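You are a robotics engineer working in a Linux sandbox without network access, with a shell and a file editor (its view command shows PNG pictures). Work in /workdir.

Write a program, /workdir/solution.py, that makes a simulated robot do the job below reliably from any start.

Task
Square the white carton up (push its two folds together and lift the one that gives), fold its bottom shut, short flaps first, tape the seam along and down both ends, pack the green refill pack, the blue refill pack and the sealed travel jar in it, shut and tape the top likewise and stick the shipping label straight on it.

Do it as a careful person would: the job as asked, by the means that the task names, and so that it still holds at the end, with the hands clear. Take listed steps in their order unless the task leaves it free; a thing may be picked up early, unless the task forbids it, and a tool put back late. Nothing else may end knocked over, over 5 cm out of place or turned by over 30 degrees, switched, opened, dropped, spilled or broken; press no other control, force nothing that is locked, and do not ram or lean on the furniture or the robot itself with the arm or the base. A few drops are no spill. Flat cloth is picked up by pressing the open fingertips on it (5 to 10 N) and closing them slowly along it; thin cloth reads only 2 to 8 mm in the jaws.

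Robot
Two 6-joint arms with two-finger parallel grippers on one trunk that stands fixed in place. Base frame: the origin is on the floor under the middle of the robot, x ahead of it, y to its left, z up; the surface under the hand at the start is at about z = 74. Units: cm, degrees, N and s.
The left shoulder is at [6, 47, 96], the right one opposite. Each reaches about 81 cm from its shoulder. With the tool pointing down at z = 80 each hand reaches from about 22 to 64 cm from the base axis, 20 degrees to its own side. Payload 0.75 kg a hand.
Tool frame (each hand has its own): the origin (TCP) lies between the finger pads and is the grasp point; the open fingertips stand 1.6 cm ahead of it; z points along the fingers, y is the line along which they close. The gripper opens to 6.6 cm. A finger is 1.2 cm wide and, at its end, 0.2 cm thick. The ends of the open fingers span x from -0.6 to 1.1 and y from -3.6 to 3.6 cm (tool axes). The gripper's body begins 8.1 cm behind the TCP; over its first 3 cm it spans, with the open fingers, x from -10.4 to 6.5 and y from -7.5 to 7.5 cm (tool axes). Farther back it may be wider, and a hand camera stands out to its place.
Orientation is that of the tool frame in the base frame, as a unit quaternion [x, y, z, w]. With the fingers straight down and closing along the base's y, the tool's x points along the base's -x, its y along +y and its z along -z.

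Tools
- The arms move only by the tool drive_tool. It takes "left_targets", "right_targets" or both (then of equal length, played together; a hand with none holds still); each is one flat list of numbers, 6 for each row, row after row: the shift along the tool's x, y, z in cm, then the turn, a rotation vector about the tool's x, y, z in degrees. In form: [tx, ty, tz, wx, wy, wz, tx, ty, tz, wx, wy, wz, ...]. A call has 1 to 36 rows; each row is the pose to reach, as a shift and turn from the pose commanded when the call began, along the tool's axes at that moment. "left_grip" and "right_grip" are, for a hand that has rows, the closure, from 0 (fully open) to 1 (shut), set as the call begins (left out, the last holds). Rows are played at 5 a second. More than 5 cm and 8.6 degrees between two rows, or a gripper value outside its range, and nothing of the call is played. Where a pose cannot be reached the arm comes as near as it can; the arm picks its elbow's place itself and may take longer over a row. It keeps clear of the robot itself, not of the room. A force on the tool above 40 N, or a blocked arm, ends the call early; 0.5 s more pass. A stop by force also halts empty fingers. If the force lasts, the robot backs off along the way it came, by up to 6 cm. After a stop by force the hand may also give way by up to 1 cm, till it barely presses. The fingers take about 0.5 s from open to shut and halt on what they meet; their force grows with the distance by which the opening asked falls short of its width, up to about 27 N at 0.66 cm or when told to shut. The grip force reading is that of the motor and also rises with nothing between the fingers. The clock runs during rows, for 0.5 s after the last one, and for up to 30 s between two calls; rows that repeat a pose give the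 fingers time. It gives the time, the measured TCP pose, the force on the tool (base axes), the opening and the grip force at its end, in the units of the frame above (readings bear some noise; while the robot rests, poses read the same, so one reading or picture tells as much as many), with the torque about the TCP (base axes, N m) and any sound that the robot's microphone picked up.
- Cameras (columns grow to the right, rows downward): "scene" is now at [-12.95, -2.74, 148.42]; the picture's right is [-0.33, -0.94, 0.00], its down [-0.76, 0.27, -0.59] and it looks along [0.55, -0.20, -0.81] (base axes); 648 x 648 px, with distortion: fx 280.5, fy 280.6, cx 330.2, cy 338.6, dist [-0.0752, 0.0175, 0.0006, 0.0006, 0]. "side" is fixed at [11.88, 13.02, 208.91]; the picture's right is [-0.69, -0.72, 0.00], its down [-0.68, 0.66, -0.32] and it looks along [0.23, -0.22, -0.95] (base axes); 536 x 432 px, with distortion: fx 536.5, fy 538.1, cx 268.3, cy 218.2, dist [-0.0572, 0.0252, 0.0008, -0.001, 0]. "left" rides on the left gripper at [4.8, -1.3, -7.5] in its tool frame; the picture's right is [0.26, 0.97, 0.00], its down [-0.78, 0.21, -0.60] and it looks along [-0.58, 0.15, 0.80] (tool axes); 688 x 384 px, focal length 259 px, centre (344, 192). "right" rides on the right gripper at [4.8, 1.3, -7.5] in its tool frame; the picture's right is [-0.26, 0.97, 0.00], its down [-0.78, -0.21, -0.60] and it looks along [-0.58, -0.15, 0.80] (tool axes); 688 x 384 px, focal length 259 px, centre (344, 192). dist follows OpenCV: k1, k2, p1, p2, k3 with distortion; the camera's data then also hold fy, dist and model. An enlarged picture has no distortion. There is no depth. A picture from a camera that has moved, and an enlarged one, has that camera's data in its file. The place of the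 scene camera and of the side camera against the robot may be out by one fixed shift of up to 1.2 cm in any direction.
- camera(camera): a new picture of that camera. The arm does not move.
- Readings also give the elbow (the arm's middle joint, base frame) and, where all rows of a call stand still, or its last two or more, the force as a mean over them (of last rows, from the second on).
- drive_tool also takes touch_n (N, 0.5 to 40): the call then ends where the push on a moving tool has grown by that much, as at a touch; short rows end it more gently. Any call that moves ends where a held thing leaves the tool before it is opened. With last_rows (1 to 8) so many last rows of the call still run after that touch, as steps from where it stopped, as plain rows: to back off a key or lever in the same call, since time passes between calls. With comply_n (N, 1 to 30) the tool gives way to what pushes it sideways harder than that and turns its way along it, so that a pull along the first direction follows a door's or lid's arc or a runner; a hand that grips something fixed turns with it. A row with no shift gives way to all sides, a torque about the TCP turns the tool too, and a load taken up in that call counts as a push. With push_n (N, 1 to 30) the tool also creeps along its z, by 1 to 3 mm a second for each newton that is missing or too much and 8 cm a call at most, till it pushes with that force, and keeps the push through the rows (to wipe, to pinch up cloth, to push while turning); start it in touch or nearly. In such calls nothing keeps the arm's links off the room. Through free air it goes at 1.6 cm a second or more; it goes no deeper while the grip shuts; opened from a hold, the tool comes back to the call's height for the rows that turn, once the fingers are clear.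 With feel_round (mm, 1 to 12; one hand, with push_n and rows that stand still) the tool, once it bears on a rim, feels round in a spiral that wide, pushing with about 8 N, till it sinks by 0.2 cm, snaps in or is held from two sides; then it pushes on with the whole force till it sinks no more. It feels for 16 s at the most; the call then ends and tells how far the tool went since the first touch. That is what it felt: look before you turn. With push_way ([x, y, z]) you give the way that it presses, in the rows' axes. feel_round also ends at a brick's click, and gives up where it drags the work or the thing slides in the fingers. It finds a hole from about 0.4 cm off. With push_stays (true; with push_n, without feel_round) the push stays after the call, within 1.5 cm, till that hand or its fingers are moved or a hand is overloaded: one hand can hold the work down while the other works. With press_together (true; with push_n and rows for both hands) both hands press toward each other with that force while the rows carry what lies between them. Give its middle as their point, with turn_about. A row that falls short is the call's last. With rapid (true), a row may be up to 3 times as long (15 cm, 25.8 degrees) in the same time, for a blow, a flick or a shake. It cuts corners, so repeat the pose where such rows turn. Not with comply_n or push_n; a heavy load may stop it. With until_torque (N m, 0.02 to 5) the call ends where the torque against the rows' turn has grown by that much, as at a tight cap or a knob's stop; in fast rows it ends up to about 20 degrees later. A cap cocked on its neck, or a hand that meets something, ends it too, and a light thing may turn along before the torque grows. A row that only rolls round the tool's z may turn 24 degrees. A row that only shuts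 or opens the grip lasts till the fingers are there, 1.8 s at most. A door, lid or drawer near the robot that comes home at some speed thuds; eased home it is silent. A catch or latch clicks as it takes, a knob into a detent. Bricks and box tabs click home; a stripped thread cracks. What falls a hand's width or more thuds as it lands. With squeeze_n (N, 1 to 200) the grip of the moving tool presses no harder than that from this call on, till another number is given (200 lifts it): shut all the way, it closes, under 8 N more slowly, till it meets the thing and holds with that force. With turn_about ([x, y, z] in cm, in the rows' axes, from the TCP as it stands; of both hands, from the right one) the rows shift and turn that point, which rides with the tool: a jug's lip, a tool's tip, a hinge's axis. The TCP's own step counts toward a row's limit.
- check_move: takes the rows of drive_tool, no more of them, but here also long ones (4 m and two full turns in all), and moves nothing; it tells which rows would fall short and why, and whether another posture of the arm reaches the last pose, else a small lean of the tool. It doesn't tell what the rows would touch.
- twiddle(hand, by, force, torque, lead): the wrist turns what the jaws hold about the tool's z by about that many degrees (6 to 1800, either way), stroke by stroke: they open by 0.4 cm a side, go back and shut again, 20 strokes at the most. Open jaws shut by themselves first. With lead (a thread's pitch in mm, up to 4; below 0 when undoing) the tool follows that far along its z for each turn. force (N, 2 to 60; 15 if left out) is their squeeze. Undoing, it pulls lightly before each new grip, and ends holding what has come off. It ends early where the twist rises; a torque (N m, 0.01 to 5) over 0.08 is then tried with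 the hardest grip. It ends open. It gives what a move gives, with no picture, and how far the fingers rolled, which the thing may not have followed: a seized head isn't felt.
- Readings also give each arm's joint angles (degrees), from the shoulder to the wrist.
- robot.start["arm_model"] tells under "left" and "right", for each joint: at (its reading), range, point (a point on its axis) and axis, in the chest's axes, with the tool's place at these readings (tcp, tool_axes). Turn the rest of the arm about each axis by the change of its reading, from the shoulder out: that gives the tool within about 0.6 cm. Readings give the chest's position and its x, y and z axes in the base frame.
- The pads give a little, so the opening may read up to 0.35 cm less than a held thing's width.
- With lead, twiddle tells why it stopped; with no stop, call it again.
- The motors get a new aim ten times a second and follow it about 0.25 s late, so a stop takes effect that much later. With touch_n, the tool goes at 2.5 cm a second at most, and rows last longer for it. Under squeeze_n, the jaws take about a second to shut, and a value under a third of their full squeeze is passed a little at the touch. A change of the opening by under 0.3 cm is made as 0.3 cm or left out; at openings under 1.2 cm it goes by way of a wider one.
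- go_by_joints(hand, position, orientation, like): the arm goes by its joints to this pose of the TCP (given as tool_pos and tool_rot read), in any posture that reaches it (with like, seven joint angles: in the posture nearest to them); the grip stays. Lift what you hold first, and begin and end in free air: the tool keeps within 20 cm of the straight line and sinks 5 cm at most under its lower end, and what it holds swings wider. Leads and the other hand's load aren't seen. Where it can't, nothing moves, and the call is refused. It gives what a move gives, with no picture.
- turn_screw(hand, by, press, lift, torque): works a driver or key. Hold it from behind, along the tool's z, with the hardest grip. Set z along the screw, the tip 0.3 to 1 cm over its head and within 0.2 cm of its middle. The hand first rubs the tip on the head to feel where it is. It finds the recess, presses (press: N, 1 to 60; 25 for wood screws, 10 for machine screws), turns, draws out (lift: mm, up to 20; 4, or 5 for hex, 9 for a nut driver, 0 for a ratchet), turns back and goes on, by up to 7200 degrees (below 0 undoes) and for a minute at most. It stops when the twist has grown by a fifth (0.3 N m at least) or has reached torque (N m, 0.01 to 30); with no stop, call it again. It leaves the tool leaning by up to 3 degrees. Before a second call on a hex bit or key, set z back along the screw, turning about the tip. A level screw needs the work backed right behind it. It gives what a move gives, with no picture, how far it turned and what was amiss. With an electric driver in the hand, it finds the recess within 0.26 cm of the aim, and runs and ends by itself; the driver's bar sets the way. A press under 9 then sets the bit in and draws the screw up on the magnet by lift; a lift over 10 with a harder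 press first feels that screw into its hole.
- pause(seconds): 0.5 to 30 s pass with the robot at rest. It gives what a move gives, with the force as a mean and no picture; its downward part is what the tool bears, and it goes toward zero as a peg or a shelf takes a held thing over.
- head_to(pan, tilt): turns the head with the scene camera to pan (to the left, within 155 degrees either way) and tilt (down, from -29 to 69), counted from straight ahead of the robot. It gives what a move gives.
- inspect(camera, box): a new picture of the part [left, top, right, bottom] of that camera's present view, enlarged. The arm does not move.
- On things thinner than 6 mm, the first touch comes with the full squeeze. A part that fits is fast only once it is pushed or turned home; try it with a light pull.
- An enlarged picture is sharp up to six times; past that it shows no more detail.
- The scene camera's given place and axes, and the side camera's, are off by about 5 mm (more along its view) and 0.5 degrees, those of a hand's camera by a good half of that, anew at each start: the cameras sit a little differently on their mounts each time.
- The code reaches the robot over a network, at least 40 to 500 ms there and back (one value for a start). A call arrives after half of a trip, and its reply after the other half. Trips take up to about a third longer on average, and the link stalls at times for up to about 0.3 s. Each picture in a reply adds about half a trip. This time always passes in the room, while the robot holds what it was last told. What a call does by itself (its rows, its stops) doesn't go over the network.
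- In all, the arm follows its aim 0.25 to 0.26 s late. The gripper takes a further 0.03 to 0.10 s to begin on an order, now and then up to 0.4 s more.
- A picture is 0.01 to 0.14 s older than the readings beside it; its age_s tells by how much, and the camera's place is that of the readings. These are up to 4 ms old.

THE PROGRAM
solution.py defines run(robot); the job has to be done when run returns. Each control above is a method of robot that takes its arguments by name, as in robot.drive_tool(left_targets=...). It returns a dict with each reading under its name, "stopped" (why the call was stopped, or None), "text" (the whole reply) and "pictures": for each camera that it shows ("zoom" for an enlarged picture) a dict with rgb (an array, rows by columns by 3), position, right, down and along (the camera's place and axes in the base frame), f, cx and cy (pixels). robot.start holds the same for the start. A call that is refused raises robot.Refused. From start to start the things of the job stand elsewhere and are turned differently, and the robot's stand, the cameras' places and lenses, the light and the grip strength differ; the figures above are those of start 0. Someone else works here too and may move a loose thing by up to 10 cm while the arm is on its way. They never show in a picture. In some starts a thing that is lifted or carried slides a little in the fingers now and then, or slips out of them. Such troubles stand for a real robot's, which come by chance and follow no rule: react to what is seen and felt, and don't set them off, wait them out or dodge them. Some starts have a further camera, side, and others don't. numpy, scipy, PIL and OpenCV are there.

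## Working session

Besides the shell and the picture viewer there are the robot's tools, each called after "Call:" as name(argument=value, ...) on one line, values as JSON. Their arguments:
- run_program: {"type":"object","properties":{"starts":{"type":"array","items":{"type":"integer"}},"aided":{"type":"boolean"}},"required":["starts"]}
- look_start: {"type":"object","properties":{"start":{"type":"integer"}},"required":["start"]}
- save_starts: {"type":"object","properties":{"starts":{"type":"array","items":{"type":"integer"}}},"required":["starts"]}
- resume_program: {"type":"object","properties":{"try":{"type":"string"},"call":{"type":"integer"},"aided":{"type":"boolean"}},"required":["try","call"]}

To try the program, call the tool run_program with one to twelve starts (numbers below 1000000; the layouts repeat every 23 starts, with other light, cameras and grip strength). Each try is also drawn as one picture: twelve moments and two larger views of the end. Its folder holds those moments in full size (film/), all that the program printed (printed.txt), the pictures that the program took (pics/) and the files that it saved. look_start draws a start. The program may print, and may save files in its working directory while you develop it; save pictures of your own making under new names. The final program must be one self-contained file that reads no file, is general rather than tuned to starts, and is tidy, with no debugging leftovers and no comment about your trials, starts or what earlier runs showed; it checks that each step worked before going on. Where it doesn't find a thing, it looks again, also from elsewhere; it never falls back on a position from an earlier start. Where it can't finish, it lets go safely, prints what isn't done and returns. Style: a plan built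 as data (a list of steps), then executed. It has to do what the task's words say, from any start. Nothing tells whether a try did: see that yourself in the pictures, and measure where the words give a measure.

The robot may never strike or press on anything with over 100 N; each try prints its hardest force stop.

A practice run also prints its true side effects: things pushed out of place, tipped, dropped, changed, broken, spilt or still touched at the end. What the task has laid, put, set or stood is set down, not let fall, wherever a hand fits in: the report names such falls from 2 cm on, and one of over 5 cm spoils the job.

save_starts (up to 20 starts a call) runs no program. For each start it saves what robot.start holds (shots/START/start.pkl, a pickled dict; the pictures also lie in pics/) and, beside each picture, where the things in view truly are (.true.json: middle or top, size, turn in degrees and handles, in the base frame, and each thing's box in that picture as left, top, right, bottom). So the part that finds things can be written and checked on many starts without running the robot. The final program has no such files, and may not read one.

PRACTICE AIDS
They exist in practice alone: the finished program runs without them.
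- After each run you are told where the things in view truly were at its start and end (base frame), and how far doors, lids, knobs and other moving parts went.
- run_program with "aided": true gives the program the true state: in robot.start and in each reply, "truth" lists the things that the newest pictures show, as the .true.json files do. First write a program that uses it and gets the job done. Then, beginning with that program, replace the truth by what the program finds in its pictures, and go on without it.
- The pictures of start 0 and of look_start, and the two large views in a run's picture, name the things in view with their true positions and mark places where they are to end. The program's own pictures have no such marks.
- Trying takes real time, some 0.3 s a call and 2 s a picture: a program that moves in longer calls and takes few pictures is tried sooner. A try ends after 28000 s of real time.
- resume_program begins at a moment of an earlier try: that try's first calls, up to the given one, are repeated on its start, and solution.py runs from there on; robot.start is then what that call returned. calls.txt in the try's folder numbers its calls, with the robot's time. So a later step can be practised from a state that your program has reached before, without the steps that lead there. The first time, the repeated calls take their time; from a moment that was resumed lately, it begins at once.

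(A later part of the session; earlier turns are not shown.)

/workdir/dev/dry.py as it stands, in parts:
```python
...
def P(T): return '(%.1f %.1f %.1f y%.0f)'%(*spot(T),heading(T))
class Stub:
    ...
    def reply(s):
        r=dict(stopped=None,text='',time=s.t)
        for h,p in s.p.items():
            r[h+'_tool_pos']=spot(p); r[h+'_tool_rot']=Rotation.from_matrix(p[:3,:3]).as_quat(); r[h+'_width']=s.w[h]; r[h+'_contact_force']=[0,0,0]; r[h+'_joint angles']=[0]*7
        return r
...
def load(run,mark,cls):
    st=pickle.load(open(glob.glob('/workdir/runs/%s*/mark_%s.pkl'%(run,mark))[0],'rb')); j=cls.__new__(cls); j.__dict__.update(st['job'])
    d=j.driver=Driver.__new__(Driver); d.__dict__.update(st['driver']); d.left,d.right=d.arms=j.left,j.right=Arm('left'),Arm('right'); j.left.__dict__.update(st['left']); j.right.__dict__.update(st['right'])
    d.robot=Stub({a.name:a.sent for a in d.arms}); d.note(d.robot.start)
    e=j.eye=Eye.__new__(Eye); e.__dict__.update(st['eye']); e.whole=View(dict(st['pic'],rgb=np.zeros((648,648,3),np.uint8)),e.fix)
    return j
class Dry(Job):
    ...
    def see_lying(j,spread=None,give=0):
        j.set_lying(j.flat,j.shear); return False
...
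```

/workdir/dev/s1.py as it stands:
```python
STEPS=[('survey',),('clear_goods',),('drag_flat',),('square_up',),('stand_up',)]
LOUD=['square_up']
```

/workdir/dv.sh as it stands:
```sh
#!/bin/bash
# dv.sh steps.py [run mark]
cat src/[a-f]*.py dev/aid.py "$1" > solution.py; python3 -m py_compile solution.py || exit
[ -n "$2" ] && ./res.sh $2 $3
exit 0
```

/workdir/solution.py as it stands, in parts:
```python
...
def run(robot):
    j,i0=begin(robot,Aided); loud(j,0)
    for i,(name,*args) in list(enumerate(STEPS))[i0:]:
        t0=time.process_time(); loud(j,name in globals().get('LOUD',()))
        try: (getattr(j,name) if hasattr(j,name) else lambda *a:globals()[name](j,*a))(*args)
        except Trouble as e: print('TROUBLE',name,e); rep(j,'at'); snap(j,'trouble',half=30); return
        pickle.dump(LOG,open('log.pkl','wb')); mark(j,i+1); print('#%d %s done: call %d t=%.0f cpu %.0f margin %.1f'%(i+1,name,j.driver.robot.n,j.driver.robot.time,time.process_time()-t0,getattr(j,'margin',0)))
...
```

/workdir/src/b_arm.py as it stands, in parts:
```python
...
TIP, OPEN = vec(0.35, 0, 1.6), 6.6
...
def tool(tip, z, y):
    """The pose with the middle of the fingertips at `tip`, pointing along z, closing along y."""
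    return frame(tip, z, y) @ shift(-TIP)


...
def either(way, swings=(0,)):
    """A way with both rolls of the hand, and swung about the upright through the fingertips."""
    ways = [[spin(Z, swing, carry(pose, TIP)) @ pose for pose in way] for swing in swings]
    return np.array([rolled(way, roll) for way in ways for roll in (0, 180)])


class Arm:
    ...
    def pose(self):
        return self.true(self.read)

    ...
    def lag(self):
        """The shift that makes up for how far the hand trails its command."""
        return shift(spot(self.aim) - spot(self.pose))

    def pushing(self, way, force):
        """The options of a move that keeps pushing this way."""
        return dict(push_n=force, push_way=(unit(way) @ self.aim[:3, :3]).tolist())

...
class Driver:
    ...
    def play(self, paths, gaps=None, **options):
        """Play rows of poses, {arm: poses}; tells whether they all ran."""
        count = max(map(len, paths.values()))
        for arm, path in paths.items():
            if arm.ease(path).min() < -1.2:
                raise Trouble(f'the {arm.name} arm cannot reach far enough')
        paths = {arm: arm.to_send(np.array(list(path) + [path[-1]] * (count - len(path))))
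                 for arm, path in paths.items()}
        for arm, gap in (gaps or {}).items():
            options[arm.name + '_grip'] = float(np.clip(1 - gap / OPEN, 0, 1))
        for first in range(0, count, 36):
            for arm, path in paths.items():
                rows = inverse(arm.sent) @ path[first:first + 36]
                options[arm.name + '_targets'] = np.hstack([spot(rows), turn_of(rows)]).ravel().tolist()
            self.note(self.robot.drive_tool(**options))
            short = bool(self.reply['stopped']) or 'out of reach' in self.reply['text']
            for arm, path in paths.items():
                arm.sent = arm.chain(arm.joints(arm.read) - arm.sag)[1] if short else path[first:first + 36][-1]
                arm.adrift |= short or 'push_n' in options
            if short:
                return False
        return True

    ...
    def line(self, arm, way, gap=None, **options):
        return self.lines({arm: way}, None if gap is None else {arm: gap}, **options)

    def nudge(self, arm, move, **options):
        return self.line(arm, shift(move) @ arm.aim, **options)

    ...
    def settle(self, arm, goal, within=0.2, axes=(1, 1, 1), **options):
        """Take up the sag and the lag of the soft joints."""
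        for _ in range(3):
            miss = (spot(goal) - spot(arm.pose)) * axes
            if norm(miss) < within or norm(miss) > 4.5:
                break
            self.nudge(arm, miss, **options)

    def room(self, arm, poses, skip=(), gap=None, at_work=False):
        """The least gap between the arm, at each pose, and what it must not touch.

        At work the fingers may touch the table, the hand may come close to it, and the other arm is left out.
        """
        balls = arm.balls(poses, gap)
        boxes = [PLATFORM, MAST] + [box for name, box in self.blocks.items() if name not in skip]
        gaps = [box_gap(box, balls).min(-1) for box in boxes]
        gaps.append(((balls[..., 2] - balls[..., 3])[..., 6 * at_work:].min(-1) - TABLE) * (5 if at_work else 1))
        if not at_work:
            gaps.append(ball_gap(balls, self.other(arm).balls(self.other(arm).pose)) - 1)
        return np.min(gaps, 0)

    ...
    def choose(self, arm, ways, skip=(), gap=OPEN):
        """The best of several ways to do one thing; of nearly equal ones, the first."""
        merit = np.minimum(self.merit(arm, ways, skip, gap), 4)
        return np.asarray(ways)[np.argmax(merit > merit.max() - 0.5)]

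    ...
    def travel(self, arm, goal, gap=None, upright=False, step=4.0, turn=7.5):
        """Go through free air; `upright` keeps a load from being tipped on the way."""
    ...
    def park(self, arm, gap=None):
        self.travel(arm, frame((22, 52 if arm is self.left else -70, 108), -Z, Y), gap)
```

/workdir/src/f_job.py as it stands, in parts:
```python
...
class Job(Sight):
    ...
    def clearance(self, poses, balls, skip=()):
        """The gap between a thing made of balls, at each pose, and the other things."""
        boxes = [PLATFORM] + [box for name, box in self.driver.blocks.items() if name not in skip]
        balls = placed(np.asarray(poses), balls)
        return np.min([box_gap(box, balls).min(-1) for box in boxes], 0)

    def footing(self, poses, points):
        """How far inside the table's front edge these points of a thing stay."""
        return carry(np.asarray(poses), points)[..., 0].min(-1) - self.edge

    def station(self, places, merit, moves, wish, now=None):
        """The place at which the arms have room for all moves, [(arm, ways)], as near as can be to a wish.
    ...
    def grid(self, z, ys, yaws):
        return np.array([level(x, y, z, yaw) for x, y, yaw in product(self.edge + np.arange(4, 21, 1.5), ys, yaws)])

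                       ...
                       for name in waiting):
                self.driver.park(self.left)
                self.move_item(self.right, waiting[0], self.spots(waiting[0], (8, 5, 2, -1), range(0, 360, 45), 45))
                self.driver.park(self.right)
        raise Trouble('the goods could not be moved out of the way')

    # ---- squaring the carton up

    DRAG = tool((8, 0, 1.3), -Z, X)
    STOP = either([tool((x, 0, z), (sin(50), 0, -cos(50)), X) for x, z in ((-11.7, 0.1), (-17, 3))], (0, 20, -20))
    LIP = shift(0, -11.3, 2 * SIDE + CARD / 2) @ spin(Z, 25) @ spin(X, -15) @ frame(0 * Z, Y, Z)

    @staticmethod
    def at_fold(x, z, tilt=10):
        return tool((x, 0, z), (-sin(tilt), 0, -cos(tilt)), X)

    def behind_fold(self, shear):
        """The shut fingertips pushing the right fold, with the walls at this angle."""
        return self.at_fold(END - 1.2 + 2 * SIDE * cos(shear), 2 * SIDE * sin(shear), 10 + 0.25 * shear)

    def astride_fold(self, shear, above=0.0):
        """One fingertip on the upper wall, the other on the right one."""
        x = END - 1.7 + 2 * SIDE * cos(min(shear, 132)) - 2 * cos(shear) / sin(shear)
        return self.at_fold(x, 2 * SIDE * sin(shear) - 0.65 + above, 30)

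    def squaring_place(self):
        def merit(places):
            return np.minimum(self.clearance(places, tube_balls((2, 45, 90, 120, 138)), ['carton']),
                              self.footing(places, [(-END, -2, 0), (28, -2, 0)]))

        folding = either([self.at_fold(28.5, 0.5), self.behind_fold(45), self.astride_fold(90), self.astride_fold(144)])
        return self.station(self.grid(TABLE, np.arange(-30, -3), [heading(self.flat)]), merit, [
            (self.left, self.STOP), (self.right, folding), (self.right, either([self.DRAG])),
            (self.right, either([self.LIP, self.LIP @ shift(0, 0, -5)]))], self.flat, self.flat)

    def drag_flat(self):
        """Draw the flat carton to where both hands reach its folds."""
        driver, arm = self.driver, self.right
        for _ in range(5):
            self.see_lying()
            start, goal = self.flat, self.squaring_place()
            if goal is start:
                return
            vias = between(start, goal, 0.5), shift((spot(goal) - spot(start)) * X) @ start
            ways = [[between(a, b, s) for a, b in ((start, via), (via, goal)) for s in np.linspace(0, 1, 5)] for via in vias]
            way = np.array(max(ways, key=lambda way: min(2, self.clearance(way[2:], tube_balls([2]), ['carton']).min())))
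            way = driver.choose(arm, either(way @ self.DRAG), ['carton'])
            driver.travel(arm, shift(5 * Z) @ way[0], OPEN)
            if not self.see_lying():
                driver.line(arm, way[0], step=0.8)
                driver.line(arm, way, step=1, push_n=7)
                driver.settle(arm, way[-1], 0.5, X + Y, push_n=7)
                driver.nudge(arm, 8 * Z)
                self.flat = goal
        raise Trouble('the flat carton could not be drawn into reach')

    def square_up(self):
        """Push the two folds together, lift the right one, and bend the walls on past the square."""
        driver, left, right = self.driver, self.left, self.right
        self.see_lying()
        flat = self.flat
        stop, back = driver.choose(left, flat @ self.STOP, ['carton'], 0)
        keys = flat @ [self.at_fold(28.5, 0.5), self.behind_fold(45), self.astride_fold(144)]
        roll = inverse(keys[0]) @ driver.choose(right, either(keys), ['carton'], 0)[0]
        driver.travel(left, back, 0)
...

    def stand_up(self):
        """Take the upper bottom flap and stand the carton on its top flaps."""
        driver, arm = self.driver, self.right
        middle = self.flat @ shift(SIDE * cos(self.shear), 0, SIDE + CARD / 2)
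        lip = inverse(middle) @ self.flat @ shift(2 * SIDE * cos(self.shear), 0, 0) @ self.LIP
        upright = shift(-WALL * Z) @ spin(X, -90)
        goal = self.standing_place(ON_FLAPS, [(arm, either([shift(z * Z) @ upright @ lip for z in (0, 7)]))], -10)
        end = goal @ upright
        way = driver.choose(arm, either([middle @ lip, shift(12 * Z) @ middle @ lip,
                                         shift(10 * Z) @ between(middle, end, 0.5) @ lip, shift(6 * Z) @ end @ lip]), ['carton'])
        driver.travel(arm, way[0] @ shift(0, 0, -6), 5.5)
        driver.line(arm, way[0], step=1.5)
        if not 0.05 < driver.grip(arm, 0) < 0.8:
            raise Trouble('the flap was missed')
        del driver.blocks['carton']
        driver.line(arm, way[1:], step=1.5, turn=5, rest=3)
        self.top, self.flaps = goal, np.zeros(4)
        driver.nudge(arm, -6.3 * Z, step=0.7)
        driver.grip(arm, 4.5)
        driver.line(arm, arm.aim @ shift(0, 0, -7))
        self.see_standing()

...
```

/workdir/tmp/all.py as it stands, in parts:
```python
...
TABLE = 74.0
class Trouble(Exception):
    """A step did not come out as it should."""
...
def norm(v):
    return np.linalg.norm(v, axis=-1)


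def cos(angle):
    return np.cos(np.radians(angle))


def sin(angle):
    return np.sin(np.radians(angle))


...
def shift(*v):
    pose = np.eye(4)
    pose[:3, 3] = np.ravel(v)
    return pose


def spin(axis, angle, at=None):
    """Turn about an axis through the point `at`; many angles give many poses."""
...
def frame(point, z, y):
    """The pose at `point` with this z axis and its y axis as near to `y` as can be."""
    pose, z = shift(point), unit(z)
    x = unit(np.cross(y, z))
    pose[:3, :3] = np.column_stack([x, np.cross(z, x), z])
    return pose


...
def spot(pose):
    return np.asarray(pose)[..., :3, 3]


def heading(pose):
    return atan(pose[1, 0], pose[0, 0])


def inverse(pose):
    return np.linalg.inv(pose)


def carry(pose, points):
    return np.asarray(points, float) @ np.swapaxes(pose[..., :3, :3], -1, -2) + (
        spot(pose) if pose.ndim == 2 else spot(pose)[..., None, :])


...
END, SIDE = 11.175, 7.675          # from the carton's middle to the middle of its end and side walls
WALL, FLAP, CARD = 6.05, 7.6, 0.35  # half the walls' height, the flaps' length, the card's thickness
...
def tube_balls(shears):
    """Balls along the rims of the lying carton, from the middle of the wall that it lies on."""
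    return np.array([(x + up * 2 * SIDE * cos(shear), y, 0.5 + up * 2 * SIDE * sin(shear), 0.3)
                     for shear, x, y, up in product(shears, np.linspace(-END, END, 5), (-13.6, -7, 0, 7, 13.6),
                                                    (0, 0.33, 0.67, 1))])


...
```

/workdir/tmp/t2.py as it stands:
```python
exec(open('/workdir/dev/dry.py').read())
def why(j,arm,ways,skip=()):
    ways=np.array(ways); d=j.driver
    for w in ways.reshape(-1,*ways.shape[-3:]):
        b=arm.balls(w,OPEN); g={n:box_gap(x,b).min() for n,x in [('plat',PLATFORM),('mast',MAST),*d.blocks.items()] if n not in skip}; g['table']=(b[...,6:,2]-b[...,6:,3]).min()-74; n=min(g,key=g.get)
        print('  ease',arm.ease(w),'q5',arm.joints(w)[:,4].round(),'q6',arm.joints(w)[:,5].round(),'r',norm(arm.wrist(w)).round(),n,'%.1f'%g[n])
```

```bash
cd /workdir && python3 - <<'P'
s=open('src/f_job.py').read()
a=s.index("    DRAG = tool"); b=s.index("    def drag_flat")
s=s[:a]+'''    DRAG = tool((8, 0, 1.3), -Z, X)
    STOP = either([tool((x, 0, z), (sin(50), 0, -cos(50)), X) for x, z in ((-12.8, 0.15), (-17, 3))], (0, 20, -20))
    LIP = shift(0, -11.3, 2 * SIDE + CARD / 2) @ spin(Z, 25) @ spin(X, -15) @ frame(0 * Z, Y, Z)

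    @staticmethod
    def at_fold(x, z, tilt=30):
        """The leading corner of the shut fingertips at this place."""
        return tool((x + 0.6 * cos(tilt), 0, z - 0.6 * sin(tilt)), (-sin(tilt), 0, -cos(tilt)), -Y)

    @staticmethod
    def astride_fold(shear, above=0.0):
        """One fingertip of the open hand on the upper wall, the other behind the right one."""
        x, z = 11 + 15 * cos(shear), 2 * CARD + 15 * sin(shear)
        behind = np.interp(shear, (62, 90, 120, 145), (-1.2, 0.35, 1.9, 3.2))
        return tool((x + behind - 3.0, 0, z - 1.4 + above), (-sin(25), 0, -cos(25)), X)

    def squaring_place(self):
        def merit(places):
            return np.minimum(self.clearance(places, tube_balls((2, 45, 90, 120, 143)), ['carton']),
                              self.footing(places, [(-END, -2, 0), (28, -2, 0)]))

        return self.station(self.grid(TABLE, np.arange(-30, -3), [heading(self.flat)]), merit, [
            (self.left, self.STOP), (self.right, [[self.at_fold(27.5, 0.8), self.at_fold(13, 15)]]),
            (self.right, either([self.astride_fold(a) for a in (30, 90, 144)])), (self.right, either([self.DRAG])),
            (self.right, either([self.LIP, self.LIP @ shift(0, 0, -5)]))], self.flat, self.flat)

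'''+s[b:]
a=s.index("    def square_up"); b=s.index("    def stand_up")
s=s[:a]+'''    def feel_table(self, arm, pose):
        """Touch the table at this pose; tells by how much the hand stands higher than it should there."""
        self.driver.line(arm, shift(1.2 * Z) @ pose, step=1.5)
        self.driver.line(arm, shift(-1.4 * Z) @ pose, step=0.3, touch_n=7)
        return np.clip(arm.pose[2, 3] - pose[2, 3], -0.5, 0.5)

    def open_folds(self, height):
        """Push the two folds together and lift the right one, which the fingertips meet at this height."""
        driver, left, right = self.driver, self.left, self.right
        stop, back = driver.choose(left, self.flat @ self.STOP, ['carton'], 0)
        driver.travel(left, back, 0)
        driver.travel(right, self.flat @ self.at_fold(28, 4), 0)
        if self.see_lying((6, 6, 15)):
            return
        stop = shift(0, 0, self.feel_table(left, stop)) @ stop
        driver.nudge(left, 2.6 * self.flat[:3, 0], step=0.6)
        flat = self.flat @ shift(0, 0, self.feel_table(right, self.flat @ self.at_fold(27.5, 0.6)))
        driver.settle(right, flat @ self.at_fold(27.2, height), 0.1, Z)
        flat = right.lag[2, 3] * np.outer((0, 0, 1, 0), (0, 0, 0, 1)) + flat
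        way = flat @ [self.at_fold(x, z) for x, z in ((27, height), (23.5, height), (22.5, 4.5), (22, 6), (21, 10))]
        driver.line(right, way[1:], step=0.5)
        print('span', norm(carry(right.pose, TIP) - carry(left.pose, TIP)))
        if norm(carry(right.pose, TIP) - carry(left.pose, TIP)) < 36.6:
            arc = flat @ [self.at_fold(9.3 + 15 * cos(a), 15 * sin(a)) for a in (40, 55, 70, 82)]
            driver.line(right, arc, step=0.8, touch_n=22)
            driver.line(right, [*arc[-2::-1], flat @ self.at_fold(26, 8), flat @ self.at_fold(30, 9)], step=1.5)
            self.shear = 25
        else:
            driver.line(right, [way[2], flat @ self.at_fold(25, 2), flat @ self.at_fold(28.5, 2)], step=0.8)
        self.see_lying((4, 4, 10), 24)

    def bend_over(self, angle):
        """Push the walls on to this angle, pressing down on them to keep the carton from sliding."""
        driver, left, right = self.driver, self.left, self.right
        flat, first = self.flat, self.shear
        keys = flat @ [self.astride_fold(a) for a in (first, 90, 144)]
        roll = inverse(keys[0]) @ driver.choose(right, either(keys), ['carton'])[0]

        def arc(angles, above):
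            return flat @ [self.astride_fold(a, above) for a in angles] @ roll

        driver.travel(right, flat @ shift(2.5, 0, 4.5) @ self.astride_fold(first) @ roll, OPEN)
        driver.line(right, flat @ shift(1.5, 0, 0.3) @ self.astride_fold(first) @ roll, step=1)
        flat = flat @ shift(-1.2, 0, 0)
        driver.line(right, arc(np.linspace(first, max(first, 84), 6), 0.3), step=0.8)
        driver.line(right, right.aim, rest=6, push_stays=True, **right.pushing(-Z, 10))
        print(driver.reply['text'][:600])
        if carry(left.pose, TIP)[2] < TABLE + 3:
            driver.line(left, shift(3 * Z - 5 * flat[:3, 0]) @ left.aim)
            driver.park(left)
        self.shear = 84
        self.see_lying((3, 3, 10), 25)
        move = spot(arc([112], 0)[0]) - spot(arc([max(first, 84)], 0)[0])
        driver.nudge(right, move, step=0.6, **right.pushing(-Z, 10))
        self.shear = 112
        self.see_lying((3, 3, 10), 25)
        driver.line(right, arc(np.linspace(120, angle, 4), 0), step=0.6)
        driver.settle(right, arc([angle], 0)[0], 0.2, Z)
        self.shear = angle
        self.see_lying((3, 3, 10), 25)
        driver.line(right, [*arc((125, 110, 95), 1.5), arc([85], 7)[0]], step=1)
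        self.shear = 88
        self.see_lying((6, 6, 25), 50)

    def square_up(self):
        """Open the flat carton, and bend its walls so far past the square that they spring back to it."""
        for height in (0.8, 0.95, 0.65, 0.8, 1.05, 0.7):
            if self.shear < 15:
                self.open_folds(height)
        if self.shear < 15:
            raise Trouble('the fold did not give')
        angle = 141
        for _ in range(4):
            self.bend_over(angle)
            if self.shear > 86:
                return
            if self.shear > 65:
                angle = min(angle + 91 - self.shear, 155)
        raise Trouble('the carton does not stay square')

'''+s[b:]
open('src/f_job.py','w').write(s)
s=open('src/b_arm.py').read()
s=s.replace("""                arm.adrift |= short or 'push_n' in options
""","""                if 'push_n' in options and not short:
                    way = arm.sent[:3, :3] @ options.get('push_way', Z)
                    arm.sent = shift(way * (0.4 - spot(arm.lag) @ way)) @ arm.sent
                arm.adrift |= short or 'push_n' in options
""")
open('src/b_arm.py','w').write(s)
P
cat > tmp/t.py <<'P'
exec(open('/workdir/tmp/t2.py').read())
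j=load('088',3,Dry); f=j.flat; print(P(f),P(j.gun))
why(j,j.left,f@j.STOP,['carton']); print(); 
w=f@np.array([j.at_fold(27.5,.8),j.at_fold(13,15)]); why(j,j.right,either(w),['carton']); print('D405 side',carry(w[0],(-8,0,-12))-spot(w[0]))
why(j,j.right,f@either([j.astride_fold(a) for a in (30,90,144)]),['carton']); why(j,j.right,f@either([j.DRAG]),['carton']); why(j,j.right,f@either([j.LIP]),['carton'])
print(P(j.squaring_place()),j.margin)
P
python3 tmp/t.py
```

```text
(37.5 -7.9 74.0 y-90) (55.6 -54.7 76.9 y12)
  ease [6.7 7.8] q5 [37. 39.] q6 [-131. -131.] r [41. 38.] table 0.1
  ease [6.6 7.8] q5 [37. 39.] q6 [47. 48.] r [41. 39.] feeder -1.3
  ease [5.  5.4] q5 [28. 30.] q6 [-111. -114.] r [38. 34.] table 0.1
  ease [5.  5.4] q5 [28. 30.] q6 [68. 65.] r [38. 35.] table 0.1
  ease [5.4 7.1] q5 [51. 53.] q6 [-141. -139.] r [46. 43.] label -0.5
  ease [5.2 6.9] q5 [51. 53.] q6 [38. 40.] r [47. 44.] feeder -1.4

  ease [ 7.7 10. ] q5 [39. 48.] q6 [-135.  -89.] r [32. 37.] gun 0.5
  ease [7.7 9.9] q5 [39. 48.] q6 [43. 90.] r [32. 37.] gun -0.6
D405 side [-0.   0.9 14.4]
  ease [2.1 2.9 4.9] q5 [39. 47. 39.] q6 [ 166. -164. -156.] r [33. 40. 44.] gun 9.8
  ease [7.9 9.9 8. ] q5 [40. 47. 40.] q6 [-13.  16.  24.] r [34. 40. 45.] gun 9.7
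  ease [8.8] q5 [47.] q6 [-136.] r [44.] table 8.9
  ease [8.6] q5 [48.] q6 [44.] r [45.] table 8.9
  ease [11.8] q5 [63.] q6 [-116.] r [31.] plat 1.3
  ease [11.7] q5 [63.] q6 [63.] r [32.] plat 1.1
(30.5 -8.0 74.0 y-90) 0.43012732277141197
```

```bash
cd /workdir && sed -i 's/        flat = right.lag\[2, 3\] \* np.outer.*/        flat = shift(spot(right.lag) * Z) @ flat/' src/f_job.py && sed -i 's/(5 if at_work else 1)/(40 if at_work else 1)/' src/b_arm.py && python3 tmp/t.py | tail -1 && sed -i "s/'\] \"/'] \"/" dev/s1.py && ./dv.sh dev/s1.py 084 2 && sed -i "s/^    j,i0=begin(robot,Aided); loud(j,0)/&; j.see_table()/" solution.py
```

```text
(30.5 -8.0 74.0 y-90) 0.6158974568225717
084_start12 call 109
```

Call:
resume_program(try="runs/084_start12", call=109, aided=true)

```text
start 12: the program ran to its end; ended at 379 s after 72 calls; force stops 1, the hardest at 40 N; side effects: none; picture: runs/094_start12/film.png
truly, at the start (base frame, cm): white carton middle [40.0, -12.5, 74.2], turned -90.0 degrees; refill pack middle [26.2, 9.2, 76.0], turned 78.0 degrees; white carton inside top [34.5, -12.5, 81.8], turned -90.0 degrees; refill pack middle [37.0, 10.0, 76.0], turned -93.0 degrees; sealed travel jar middle [27.2, 27.3, 79.1], turned 106.0 degrees; shipping label middle [50.0, 14.0, 81.5], turned -90.0 degrees; white carton left bottom flap middle [30.5, -9.0, 74.8], turned to 0.0 degrees (shut 90.0, open 0.0); white carton left wall middle [40.0, -9.0, 74.8], turned to 2.0 degrees (shut 90.0, open 0.0); white carton front bottom flap middle [30.1, -12.5, 74.2], turned to 0.0 degrees (shut 90.0, open 0.0); white carton left top flap middle [49.5, -9.0, 74.8], turned to 0.0 degrees (shut 90.0, open 0.0); white carton front top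 flap middle [49.9, -12.5, 74.2], turned to 0.0 degrees (shut 90.0, open 0.0); white carton back bottom flap middle [30.1, -27.5, 75.1], turned to 0.0 degrees (shut 90.0, open 0.0); white carton back wall middle [40.0, -27.5, 75.1], turned to 178.0 degrees (shut 90.0, open 0.0); white carton back top flap middle [49.9, -27.5, 75.1], turned to 0.0 degrees (shut 90.0, open 0.0); label feeder middle [52.6, 14.0, 77.7], turned -90.0 degrees
truly, at the end (base frame, cm): white carton middle [24.9, -12.8, 87.6], turned -81.0 degrees; refill pack middle [60.8, 37.8, 76.0], turned 0.0 degrees; white carton inside top [32.5, -11.6, 93.1], turned -81.0 degrees; refill pack middle [43.3, 37.7, 76.0], turned -179.0 degrees; sealed travel jar middle [27.2, 27.3, 79.1], turned 106.0 degrees; shipping label middle [50.0, 14.0, 81.5], turned -90.0 degrees; white carton back bottom flap middle [40.3, -12.3, 97.5], turned to -1.4 degrees (shut 90.0, open 0.0); white carton right bottom flap middle [34.3, -23.6, 97.1], turned to -0.0 degrees (shut 90.0, open 0.0); white carton back wall middle [40.3, -12.3, 87.6], turned to 97.6 degrees (shut 90.0, open 0.0); white carton left bottom flap middle [30.8, -1.5, 97.1], turned to 0.0 degrees (shut 90.0, open 0.0); white carton front bottom flap middle [24.8, -12.8, 97.5], turned to -1.4 degrees (shut 90.0, open 0.0); white carton right wall middle [34.3, -23.6, 87.6], turned to 82.4 degrees (shut 90.0, open 0.0); white carton left wall middle [30.8, -1.5, 87.6], turned to 82.4 degrees (shut 90.0, open 0.0); white carton back top flap middle [40.2, -12.3, 77.8], turned to 0.4 degrees (shut 90.0, open 0.0); white carton right top flap middle [34.3, -23.6, 78.2], turned to -0.0 degrees (shut 90.0, open 0.0); white carton left top flap middle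 [30.8, -1.6, 78.2], turned to 1.2 degrees (shut 90.0, open 0.0)
truly, parts that move: white carton left bottom flap turns from 90 (shut) to 0 (open) degrees: 0 at the start, 0 to 0 on the way, 0 at the end; white carton left wall turns from 90 (shut) to 0 (open) degrees: 2 at the start, 2 to 135 on the way, 82.4 at the end; white carton front bottom flap turns from 90 (shut) to 0 (open) degrees: 0 at the start, -1.5 to 0.3 on the way, -1.4 at the end; white carton left top flap turns from 90 (shut) to 0 (open) degrees: 0 at the start, 0 to 1.8 on the way, 1.2 at the end; white carton front top flap turns from 90 (shut) to 0 (open) degrees: 0 at the start, 0 to 0.2 on the way, 0.2 at the end; white carton back bottom flap turns from 90 (shut) to 0 (open) degrees: 0 at the start, -6.8 to 0 on the way, -1.4 at the end; white carton back wall turns from 90 (shut) to 0 (open) degrees: 178 at the start, 45 to 178 on the way, 97.6 at the end; white carton back top flap turns from 90 (shut) to 0 (open) degrees: 0 at the start, 0 to 0.4 on the way, 0.4 at the end
.0 
span 35.358670602306226
     [140] r tip [12.1  0.1 15.1] err [0.2 0.1 0.4] F [ 6.7 -4.3  6.9] w 0.0 
     [141] r tip [30.4 -0.3  8.6] err [-0.2 -0.3 -0.2] F [-0.7  3.8 -6. ] w 0.0 
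   v11 lying (30.8 -9.6 74.0 y-88) sh 34 q 0.50 true (31.0 -9.6 y-88) z 78.6 sh 34
     [145] r tip [21.7 -0.5 12.1] err [-0.1 -0.5 -0. ] F [ 2.9 -7.4  1.1] w 6.6 
     [147] r tip [20.9  0.3  8.3] err [0.1 0.3 0.3] F [0.5 1.6 4.9] w 6.6 
     [148] r tip [ 8.9  0.4 14.7] err [0.5 0.4 0.2] F [ 7.7 -5.5  0.4] w 6.6 
     [149] r tip [ 8.3  0.6 14.2] err [-0.1  0.6  0.4] F [ 2.5  0.9 13.7] w 6.6 
time: 318.4
left_tool_pos: [30.5, 3.06, 74.8]
left_tool_rot: [0.911, 0.024, -0.005, 0.412]
left_contact_force: [0.5, 4.9, 1.6]
left_mean force: [0.49, 4.52, 1.23]
left_ft_torque: [0.1, -0.03, -0.02]
left_width: 0.0
left_gripper_force: 20.2
left_joint angles: [50.0, 41.1, 0.0, 112.0, 114.8, 31.5, 125.5]
left_elbow: [21.6, 28.49, 114.68]
right_tool_pos: [32.38, -18.48, 90.05]
right_tool_rot: [0.005, 0.972, 0.234, -0.002]
right_contact_force: [1.0, -2.5, 13.7]
right_mean force: [-0.21, -3.84, 10.52]
right_still pressing with: 10
right_ft_torque: [-0.13, 0.29, 0.2]
right_width: 6.6
right_gripper_f
     [150] l tip [-15.8   0.    2.6] err [ 0.   0.2 -0.4] F [ 5.7  4.4 -8. ] w 0.0 
     [151] l tip [-61.9  -7.   32.5] err [-0.  -0.1  0.1] F [-0.3  1.2 -3.3] w 0.0 
   v12 lying (31.4 -9.2 74.0 y-88) sh 89 q 0.54 true (31.6 -9.2 y-88) z 81.8 sh 89
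     [156] r tip [ 3.1 -0.2 12.7] err [0.1 0.4 0.4] F [ 3.1 -1.8  7.9] w 6.6 
   v13 lying (31.3 -9.2 74.0 y-88) sh 116 q 0.51 true (31.6 -9.2 y-88) z 81.1 sh 117
     [160] r tip [-1.5  0.1 10.1] err [0.1 0.6 1.3] F [14.7 -8.9 23.6] w 6.5 
   [161 drive_tool] row 2 (right hand): F at 40 N (the readings are from after the stop);  []
     [161] r tip [-2.   0.4 10.2] err [-0.  0.  0.] F [ 1.4 -0.4  1.1] w 6.5 STOP
     [162] r tip [-2.4  0.6 10.1] err [-0.4  0.2  1.3] F [ 4.4 -1.8 16.5] w 6.5 
     [163] r tip [-2.8  1.  10.1] err [-0.8  0.5  2.7] F [ 9.3 -5.4 30.4] w 6.5 
   v14 lying (32.2 -5.9 74.0 y-85) sh 135 q 0.53 true (32.5 -5.8 y-85) z 79.7 sh 135
     [167] r tip [11.8 -2.3 20.7] err [ 0.  -0.3 -0.6] F [-0.3  0.9 -5.8] w 6.6 
   v15 lying (31.4 -6.6 74.0 y-87) sh 91 q 0.52 true (31.6 -6.7 y-87) z 81.8 sh 92
#4 square_up done: call 170 t=350 cpu 7 margin 0.6
   v16 top (32.3 -12.6 93.7 y-81) sh 83 [-0.  0.  0. -1.] q 0.53 true (32.6 -12.6 y-81) z 93.6 tilt 0 sh 82 bbf=-1 fbf=-1 lbf=0 rbf=0
#5 stand_up done: call 181 t=376 cpu 2 margin 2.5
```

```bash
cd /workdir && python3 - <<'P'
s=open('src/f_job.py').read()
a=s.index("    def bend_over"); b=s.index("    def stand_up")
s=s[:a]+'''    def bend_over(self):
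        """Push the walls on as far as they go, pressing down on them to keep the carton from sliding."""
        driver, left, right = self.driver, self.left, self.right
        flat, first = self.flat, self.shear
        keys = flat @ [self.astride_fold(a) for a in (first, 90, 135)]
        roll = inverse(keys[0]) @ driver.choose(right, either(keys), ['carton'])[0]

        def arc(angles, above):
            return flat @ shift(-1.2, 0, above) @ [self.astride_fold(a) for a in angles] @ roll

        driver.travel(right, flat @ shift(2.5, 0, 4.5) @ self.astride_fold(first) @ roll, OPEN)
        driver.line(right, flat @ shift(1.5, 0, 0.3) @ self.astride_fold(first) @ roll, step=1)
        driver.line(right, arc(np.linspace(first, max(first, 84), 6), 0.3), step=0.8)
        driver.line(right, right.aim, rest=6, push_stays=True, **right.pushing(-Z, 10))
        if carry(left.pose, TIP)[2] < TABLE + 3:
            driver.line(left, shift(3 * Z - 5 * flat[:3, 0]) @ left.aim)
            driver.park(left)
        way = arc(np.linspace(max(first, 84), 135, 6), 0)
        driver.line(right, shift(spot(right.aim) - spot(way[0])) @ way[1:], step=0.6, rest=8, **right.pushing(-Z, 10))
        driver.line(right, [*arc((125, 110, 95), 1.5), *arc([85], 7)], step=1)
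        self.shear = 85
        self.see_lying((6, 6, 25), 50)

    def square_up(self):
        """Open the flat carton, and bend its walls so far past the square that they spring back to it."""
        for height in (0.8, 0.95, 0.65, 0.8, 1.05, 0.7, 0.8, 0.9):
            if self.shear < 15:
                self.open_folds(height)
            if self.shear >= 15:
                self.bend_over()
            if self.shear > 76:
                return
        raise Trouble('the carton does not stay square')

'''+s[b:]
s=s.replace("        print('span', norm(carry(right.pose, TIP) - carry(left.pose, TIP)))\n","").replace("(2, 45, 90, 120, 143)","(2, 45, 90, 115, 135)").replace("for a in (30, 90, 144)","for a in (30, 90, 135)")
open('src/f_job.py','w').write(s)
P
head -8 runs/094*/printed.txt | cut -c1-150; sed -n 9,20p runs/094*/printed.txt | cut -c1-150; echo; cat dev/e50.py | cut -c1-220; echo ----; cat dev/e37.py | cut -c1-220
```

```text
   v7 lying (39.7 -12.5 74.0 y-90) sh 2 q 0.71 
   v8 lying (39.6 -12.5 74.0 y-90) sh 2 q 0.69 true (40.0 -12.5 y-90) z 74.7 sh 2
   v9 lying (30.3 -8.9 74.0 y-90) sh 2 q 0.33 true (30.4 -8.9 y-91) z 74.7 sh 2
#3 drag_flat done: call 124 t=255 cpu 5 margin 0.6
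     [125] l tip [-16.6   0.2   3.5] err [0.4 0.2 0.5] F [0.5 0.7 4. ] w 0.0 
     [126] r tip [28.4  0.   3.2] err [-0.1  0.1 -0.5] F [ 0.5  6.9 -6.7] w 0.0 
   v10 lying (30.1 -8.9 74.0 y-90) sh 2 q 0.41 true (30.4 -8.9 y-91) z 74.7 sh 2
     [131] l tip [-12.8   0.1   1.6] err [ 0.  -0.2  0.3] F [-5.8 -3.4  4.9] w 0.0 
     [132] l tip [-12.7   0.2   0. ] err [-0.  0.  0.] F [-1.9 -0.9 -0.5] w 0.0 STOP
     [133] l tip [-10.2   0.3   0.3] err [-0.1  0.1  0.3] F [-6.7 -4.4  4. ] w 0.0 
     [134] r tip [28.1  0.4  1.5] err [0.1 0.4 0. ] F [1.1 0.2 4.5] w 0.0 
     [135] r tip [28.   0.1  0.2] err [-0.  0. -0.] F [-0.3  0.4 -2.9] w 0.0 STOP
     [136] r tip [28.1  0.   0.2] err [ 0.  -0.1 -0.2] F [ 0.1  2.9 -5.6] w 0.0 
     [137] r tip [28.1 -0.   0.2] err [ 0.1 -0.1 -0.3] F [-0.6  2.9 -7.5] w 0.0 
     [138] r tip [28.2 -0.   0.4] err [ 0.1 -0.1 -0.3] F [ 0.1  3.  -8.4] w 0.0 
     [139] r tip [22.8  0.5  9.6] err [ 1.2  0.4 -0.2] F [10.8 -0.3 -0.4] w 0.0 
span 35.358670602306226
     [140] r tip [12.1  0.1 15.1] err [0.2 0.1 0.4] F [ 6.7 -4.3  6.9] w 0.0 
     [141] r tip [30.4 -0.3  8.6] err [-0.2 -0.3 -0.2] F [-0.7  3.8 -6. ] w 0.0 
   v11 lying (30.8 -9.6 74.0 y-88) sh 34 q 0.50 true (31.0 -9.6 y-88) z 78.6 sh 34

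def run(robot):
    b=bot(robot); b.cam('scene')
    K=Box(b); arc=lambda al,r=5:(10.83-r*sn(al)+.4*cs(al),-0.45+r*cs(al)+.4*sn(al))
    for e in(1,-1):
        c=-2.5; m=-e
        P=lambda a,h,gap=6.6:SP(K,e,a,h,90,m,c,gap)
        A=[P(13,12),P(13,5)]+[P(*arc(al)) for al in(0,25,50,70,90)] if e>0 else [P(6,12),P(6,4)]
        C=A+[P(6,-2.7)]; D=P(10.83-.9,-2.7,1.3)
        print(e,'%.0f'%feasible(b,'right',C+[D]),'mount',-D[1][:,0])
        b.jgo(right=C[0],rg=0); b.go(right=C[1:],step=1,hold=1); K.look('down'); b.rep('down','right')
        b.go(right=D,rg=G(1.3),step=0.9,hold=3); K.look('crease'); b.rep('crease','right')
        b.go(right=C[-1],rg=0,step=0.9); b.go(right=P(6,12),step=2); K.see('after')
        if e>0:
            b.grip('left',G(4)); p,R=b.cmd['left']; b.go(left=(p-R[:,2]*16,R),step=1.5); K.see()
    b.mark('creased')
----
def run(robot):
    b=bot(robot); b.cam('scene')
    K=Box(b); K.O=V(33.1,-15.25,93.65); K.u=rot(Z,-93)@X; K.w=np.cross(Z,K.u)
    def both(L,**kw): b.go(left=[EP(K,-1,a,r*sn(l),r*cs(l),l) for a,r,l in L],right=[EP(K,1,a,r*sn(l),r*cs(l),l) for a,r,l in L],hold=1,**kw)
    both([(7.6,3.5,72)],step=0.7,turn=4); K.look(); b.rep('72')
    b.grip('right',G(2)); b.go(right=EP(K,1,14,5,5,65),step=1.5); K.see('rel')
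    T=lambda a,s,h:EP(K,1,a,s,h,0,el=45)
    b.go(right=T(13,0,8),rg=1); b.go(right=T(5,-1,6))
    b.go(right=[T(5,5*sn(t),5*cs(t)+.5) for t in(15,40,60,80)]+[T(5,5,-1.2)],step=1,hold=1); K.look('far'); b.rep('far')
    b.grip('left',G(2)); p,R=b.cmd['left']; b.go(left=(p-R[:,2]*8,R),step=1.5); K.see('rel2'); b.mark('far')
    u,w=K.u,K.w
    zz=rot(Z,-25)@w*cs(38)-Z*sn(38)
    N=lambda c,d,a=-2:tipat(K.B(a,c,d),zz,rot(Z,-25)@-u)
    b.go(left=(K.B(-14,-8,9),b.cmd['left'][1]),lg=1); b.jgo(left=N(-8,7))
    b.go(left=[N(-7.33+5.8*sn(t),5.8*cs(t)+.5) for t in(15,40,60,75)]+[N(0,1),N(1.5,0.5),N(1.5,-1.2)],step=1,hold=1); b.rep('across','left')
    K.look('both'); b.by(right=Z*10); K.look('held'); b.mark('held')
```

```bash
cd /workdir && cat dev/gun0.py | cut -c1-220; echo ----; cat dev/e47.py | cut -c1-220; echo ----; cat dev/e48.py | cut -c1-220
```

```text
def gunpose(b):
    b.tr.pop('blue tape gun',None)
    for c in('side','scene','right'):
        b.cam(c)
        if 'blue tape gun' in b.tr: break
    else: print('    gun not seen'); return None,None
    t=b.tr['blue tape gun']; H=np.array(t['handles'][0]); C=np.array(t['centre']); print('    gun',H,C-H,t['yaw'],t['tilt']); return H,C
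def pickgun(b):
    H,C=gunpose(b)
    a=rot(Z,b.tr['blue tape gun']['yaw'])@X; bb=np.cross(Z,a)
    def tool(p): return frame(rot(bb,p)@a,bb)
    R=tool(90); P=H
    b.go(right=(P+Z*10,R),rg=0.2)
    b.go(right=(P,R),step=1.5)
    b.grip('right',1)
    N=H+a*24-Z*2.9
    def at(th): return N+rot(bb,th)@(P-N)
    b.go(right=[(at(t)+Z*1.5-a*t/70*(H[0]-24),tool(90-t/70*25)) for t in range(10,71,10)],step=1.5)
    b.by(right=[0,0,4],step=1)
    b.go(right=(V(34,-50,104),DOWN),step=1.5,turn=4); gunpose(b)
O=V(0,-3.8,23.15)
def gun(roller,lean,yaw=0,side=0):
    R=rot(Z,yaw)@rot(Y,side)@rot(X,lean)@DOWN; return np.array(roller)-R@O,R
def press(b,h,d,F,step=0.4,n=14):
    d=unit(d)
    for i in range(n):
        b.by(**{h:d*step})
        if -np.array(b.last[h+'_contact_force'])@d>F: break
    b.rep('press',h)

def seek(b,h,d,step=0.5,n=16,back=0.0,verbose=False):
    d=unit(d); b.by(**{h:d*1.2},step=0.6); S=[b.pose(h)[0]@d]
    for i in range(n):
        b.by(**{h:d*step}); S.append(b.pose(h)[0]@d)
        if len(S)>2 and S[-1]-S[-3]<step*0.9: break
    print('seek',h,np.diff(S)); b.rep('seek',h)
    return b.pose(h)[0]
----
def run(robot):
    b=bot(robot); b.cam('scene')
    K=Box(b); T=b.v['T']; c=b.v['c']
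    g=lambda a,c,h,l:GP(K,a,c,h,l,T)
    b.go(right=g(12.5,c,-1.2,35),step=0.5); gunstate(b,K,'harder'); K.look('a')
    for a in(10.5,8.5,7): b.go(right=g(a,c,-1.2,35),step=0.5); gunstate(b,K,'back')
    K.look('b')
    b.go(right=g(8,c,-2.4,35),step=0.5); gunstate(b,K,'harder')
    for a in(10,12,14): b.go(right=g(a,c,-2.4,35),step=0.5); gunstate(b,K,'fwd')
    K.look('c')
    b.go(right=g(13,c,5,30),step=0.5); gunstate(b,K,'up'); K.look('d')
----
def run(robot):
    b=bot(robot); b.cam('scene')
    K=Box(b); T=gunstate(b,K); b.rep('','left')
    g=lambda a,c,h,l:GP(K,a,c,h,l,T)
    b.go(right=g(-14,0,-7.5,5),step=0.5); T=gunstate(b,K,'out'); c=0
    for a in(-12.5,-11.5,-10.5,-9.5,-8.5): c-=K.q[1]*0.5; b.go(right=g(a,c,-7.5,3),step=0.5); gunstate(b,K,'in')
    K.look()
    for h in(-6,-5,-4,-3,-2,-1,0): c-=K.q[1]*0.5; b.go(right=g(-8.5,c,h,5),step=0.5); gunstate(b,K,'up')
    K.look('edge'); b.mark('edge',T=T,c=c)
```

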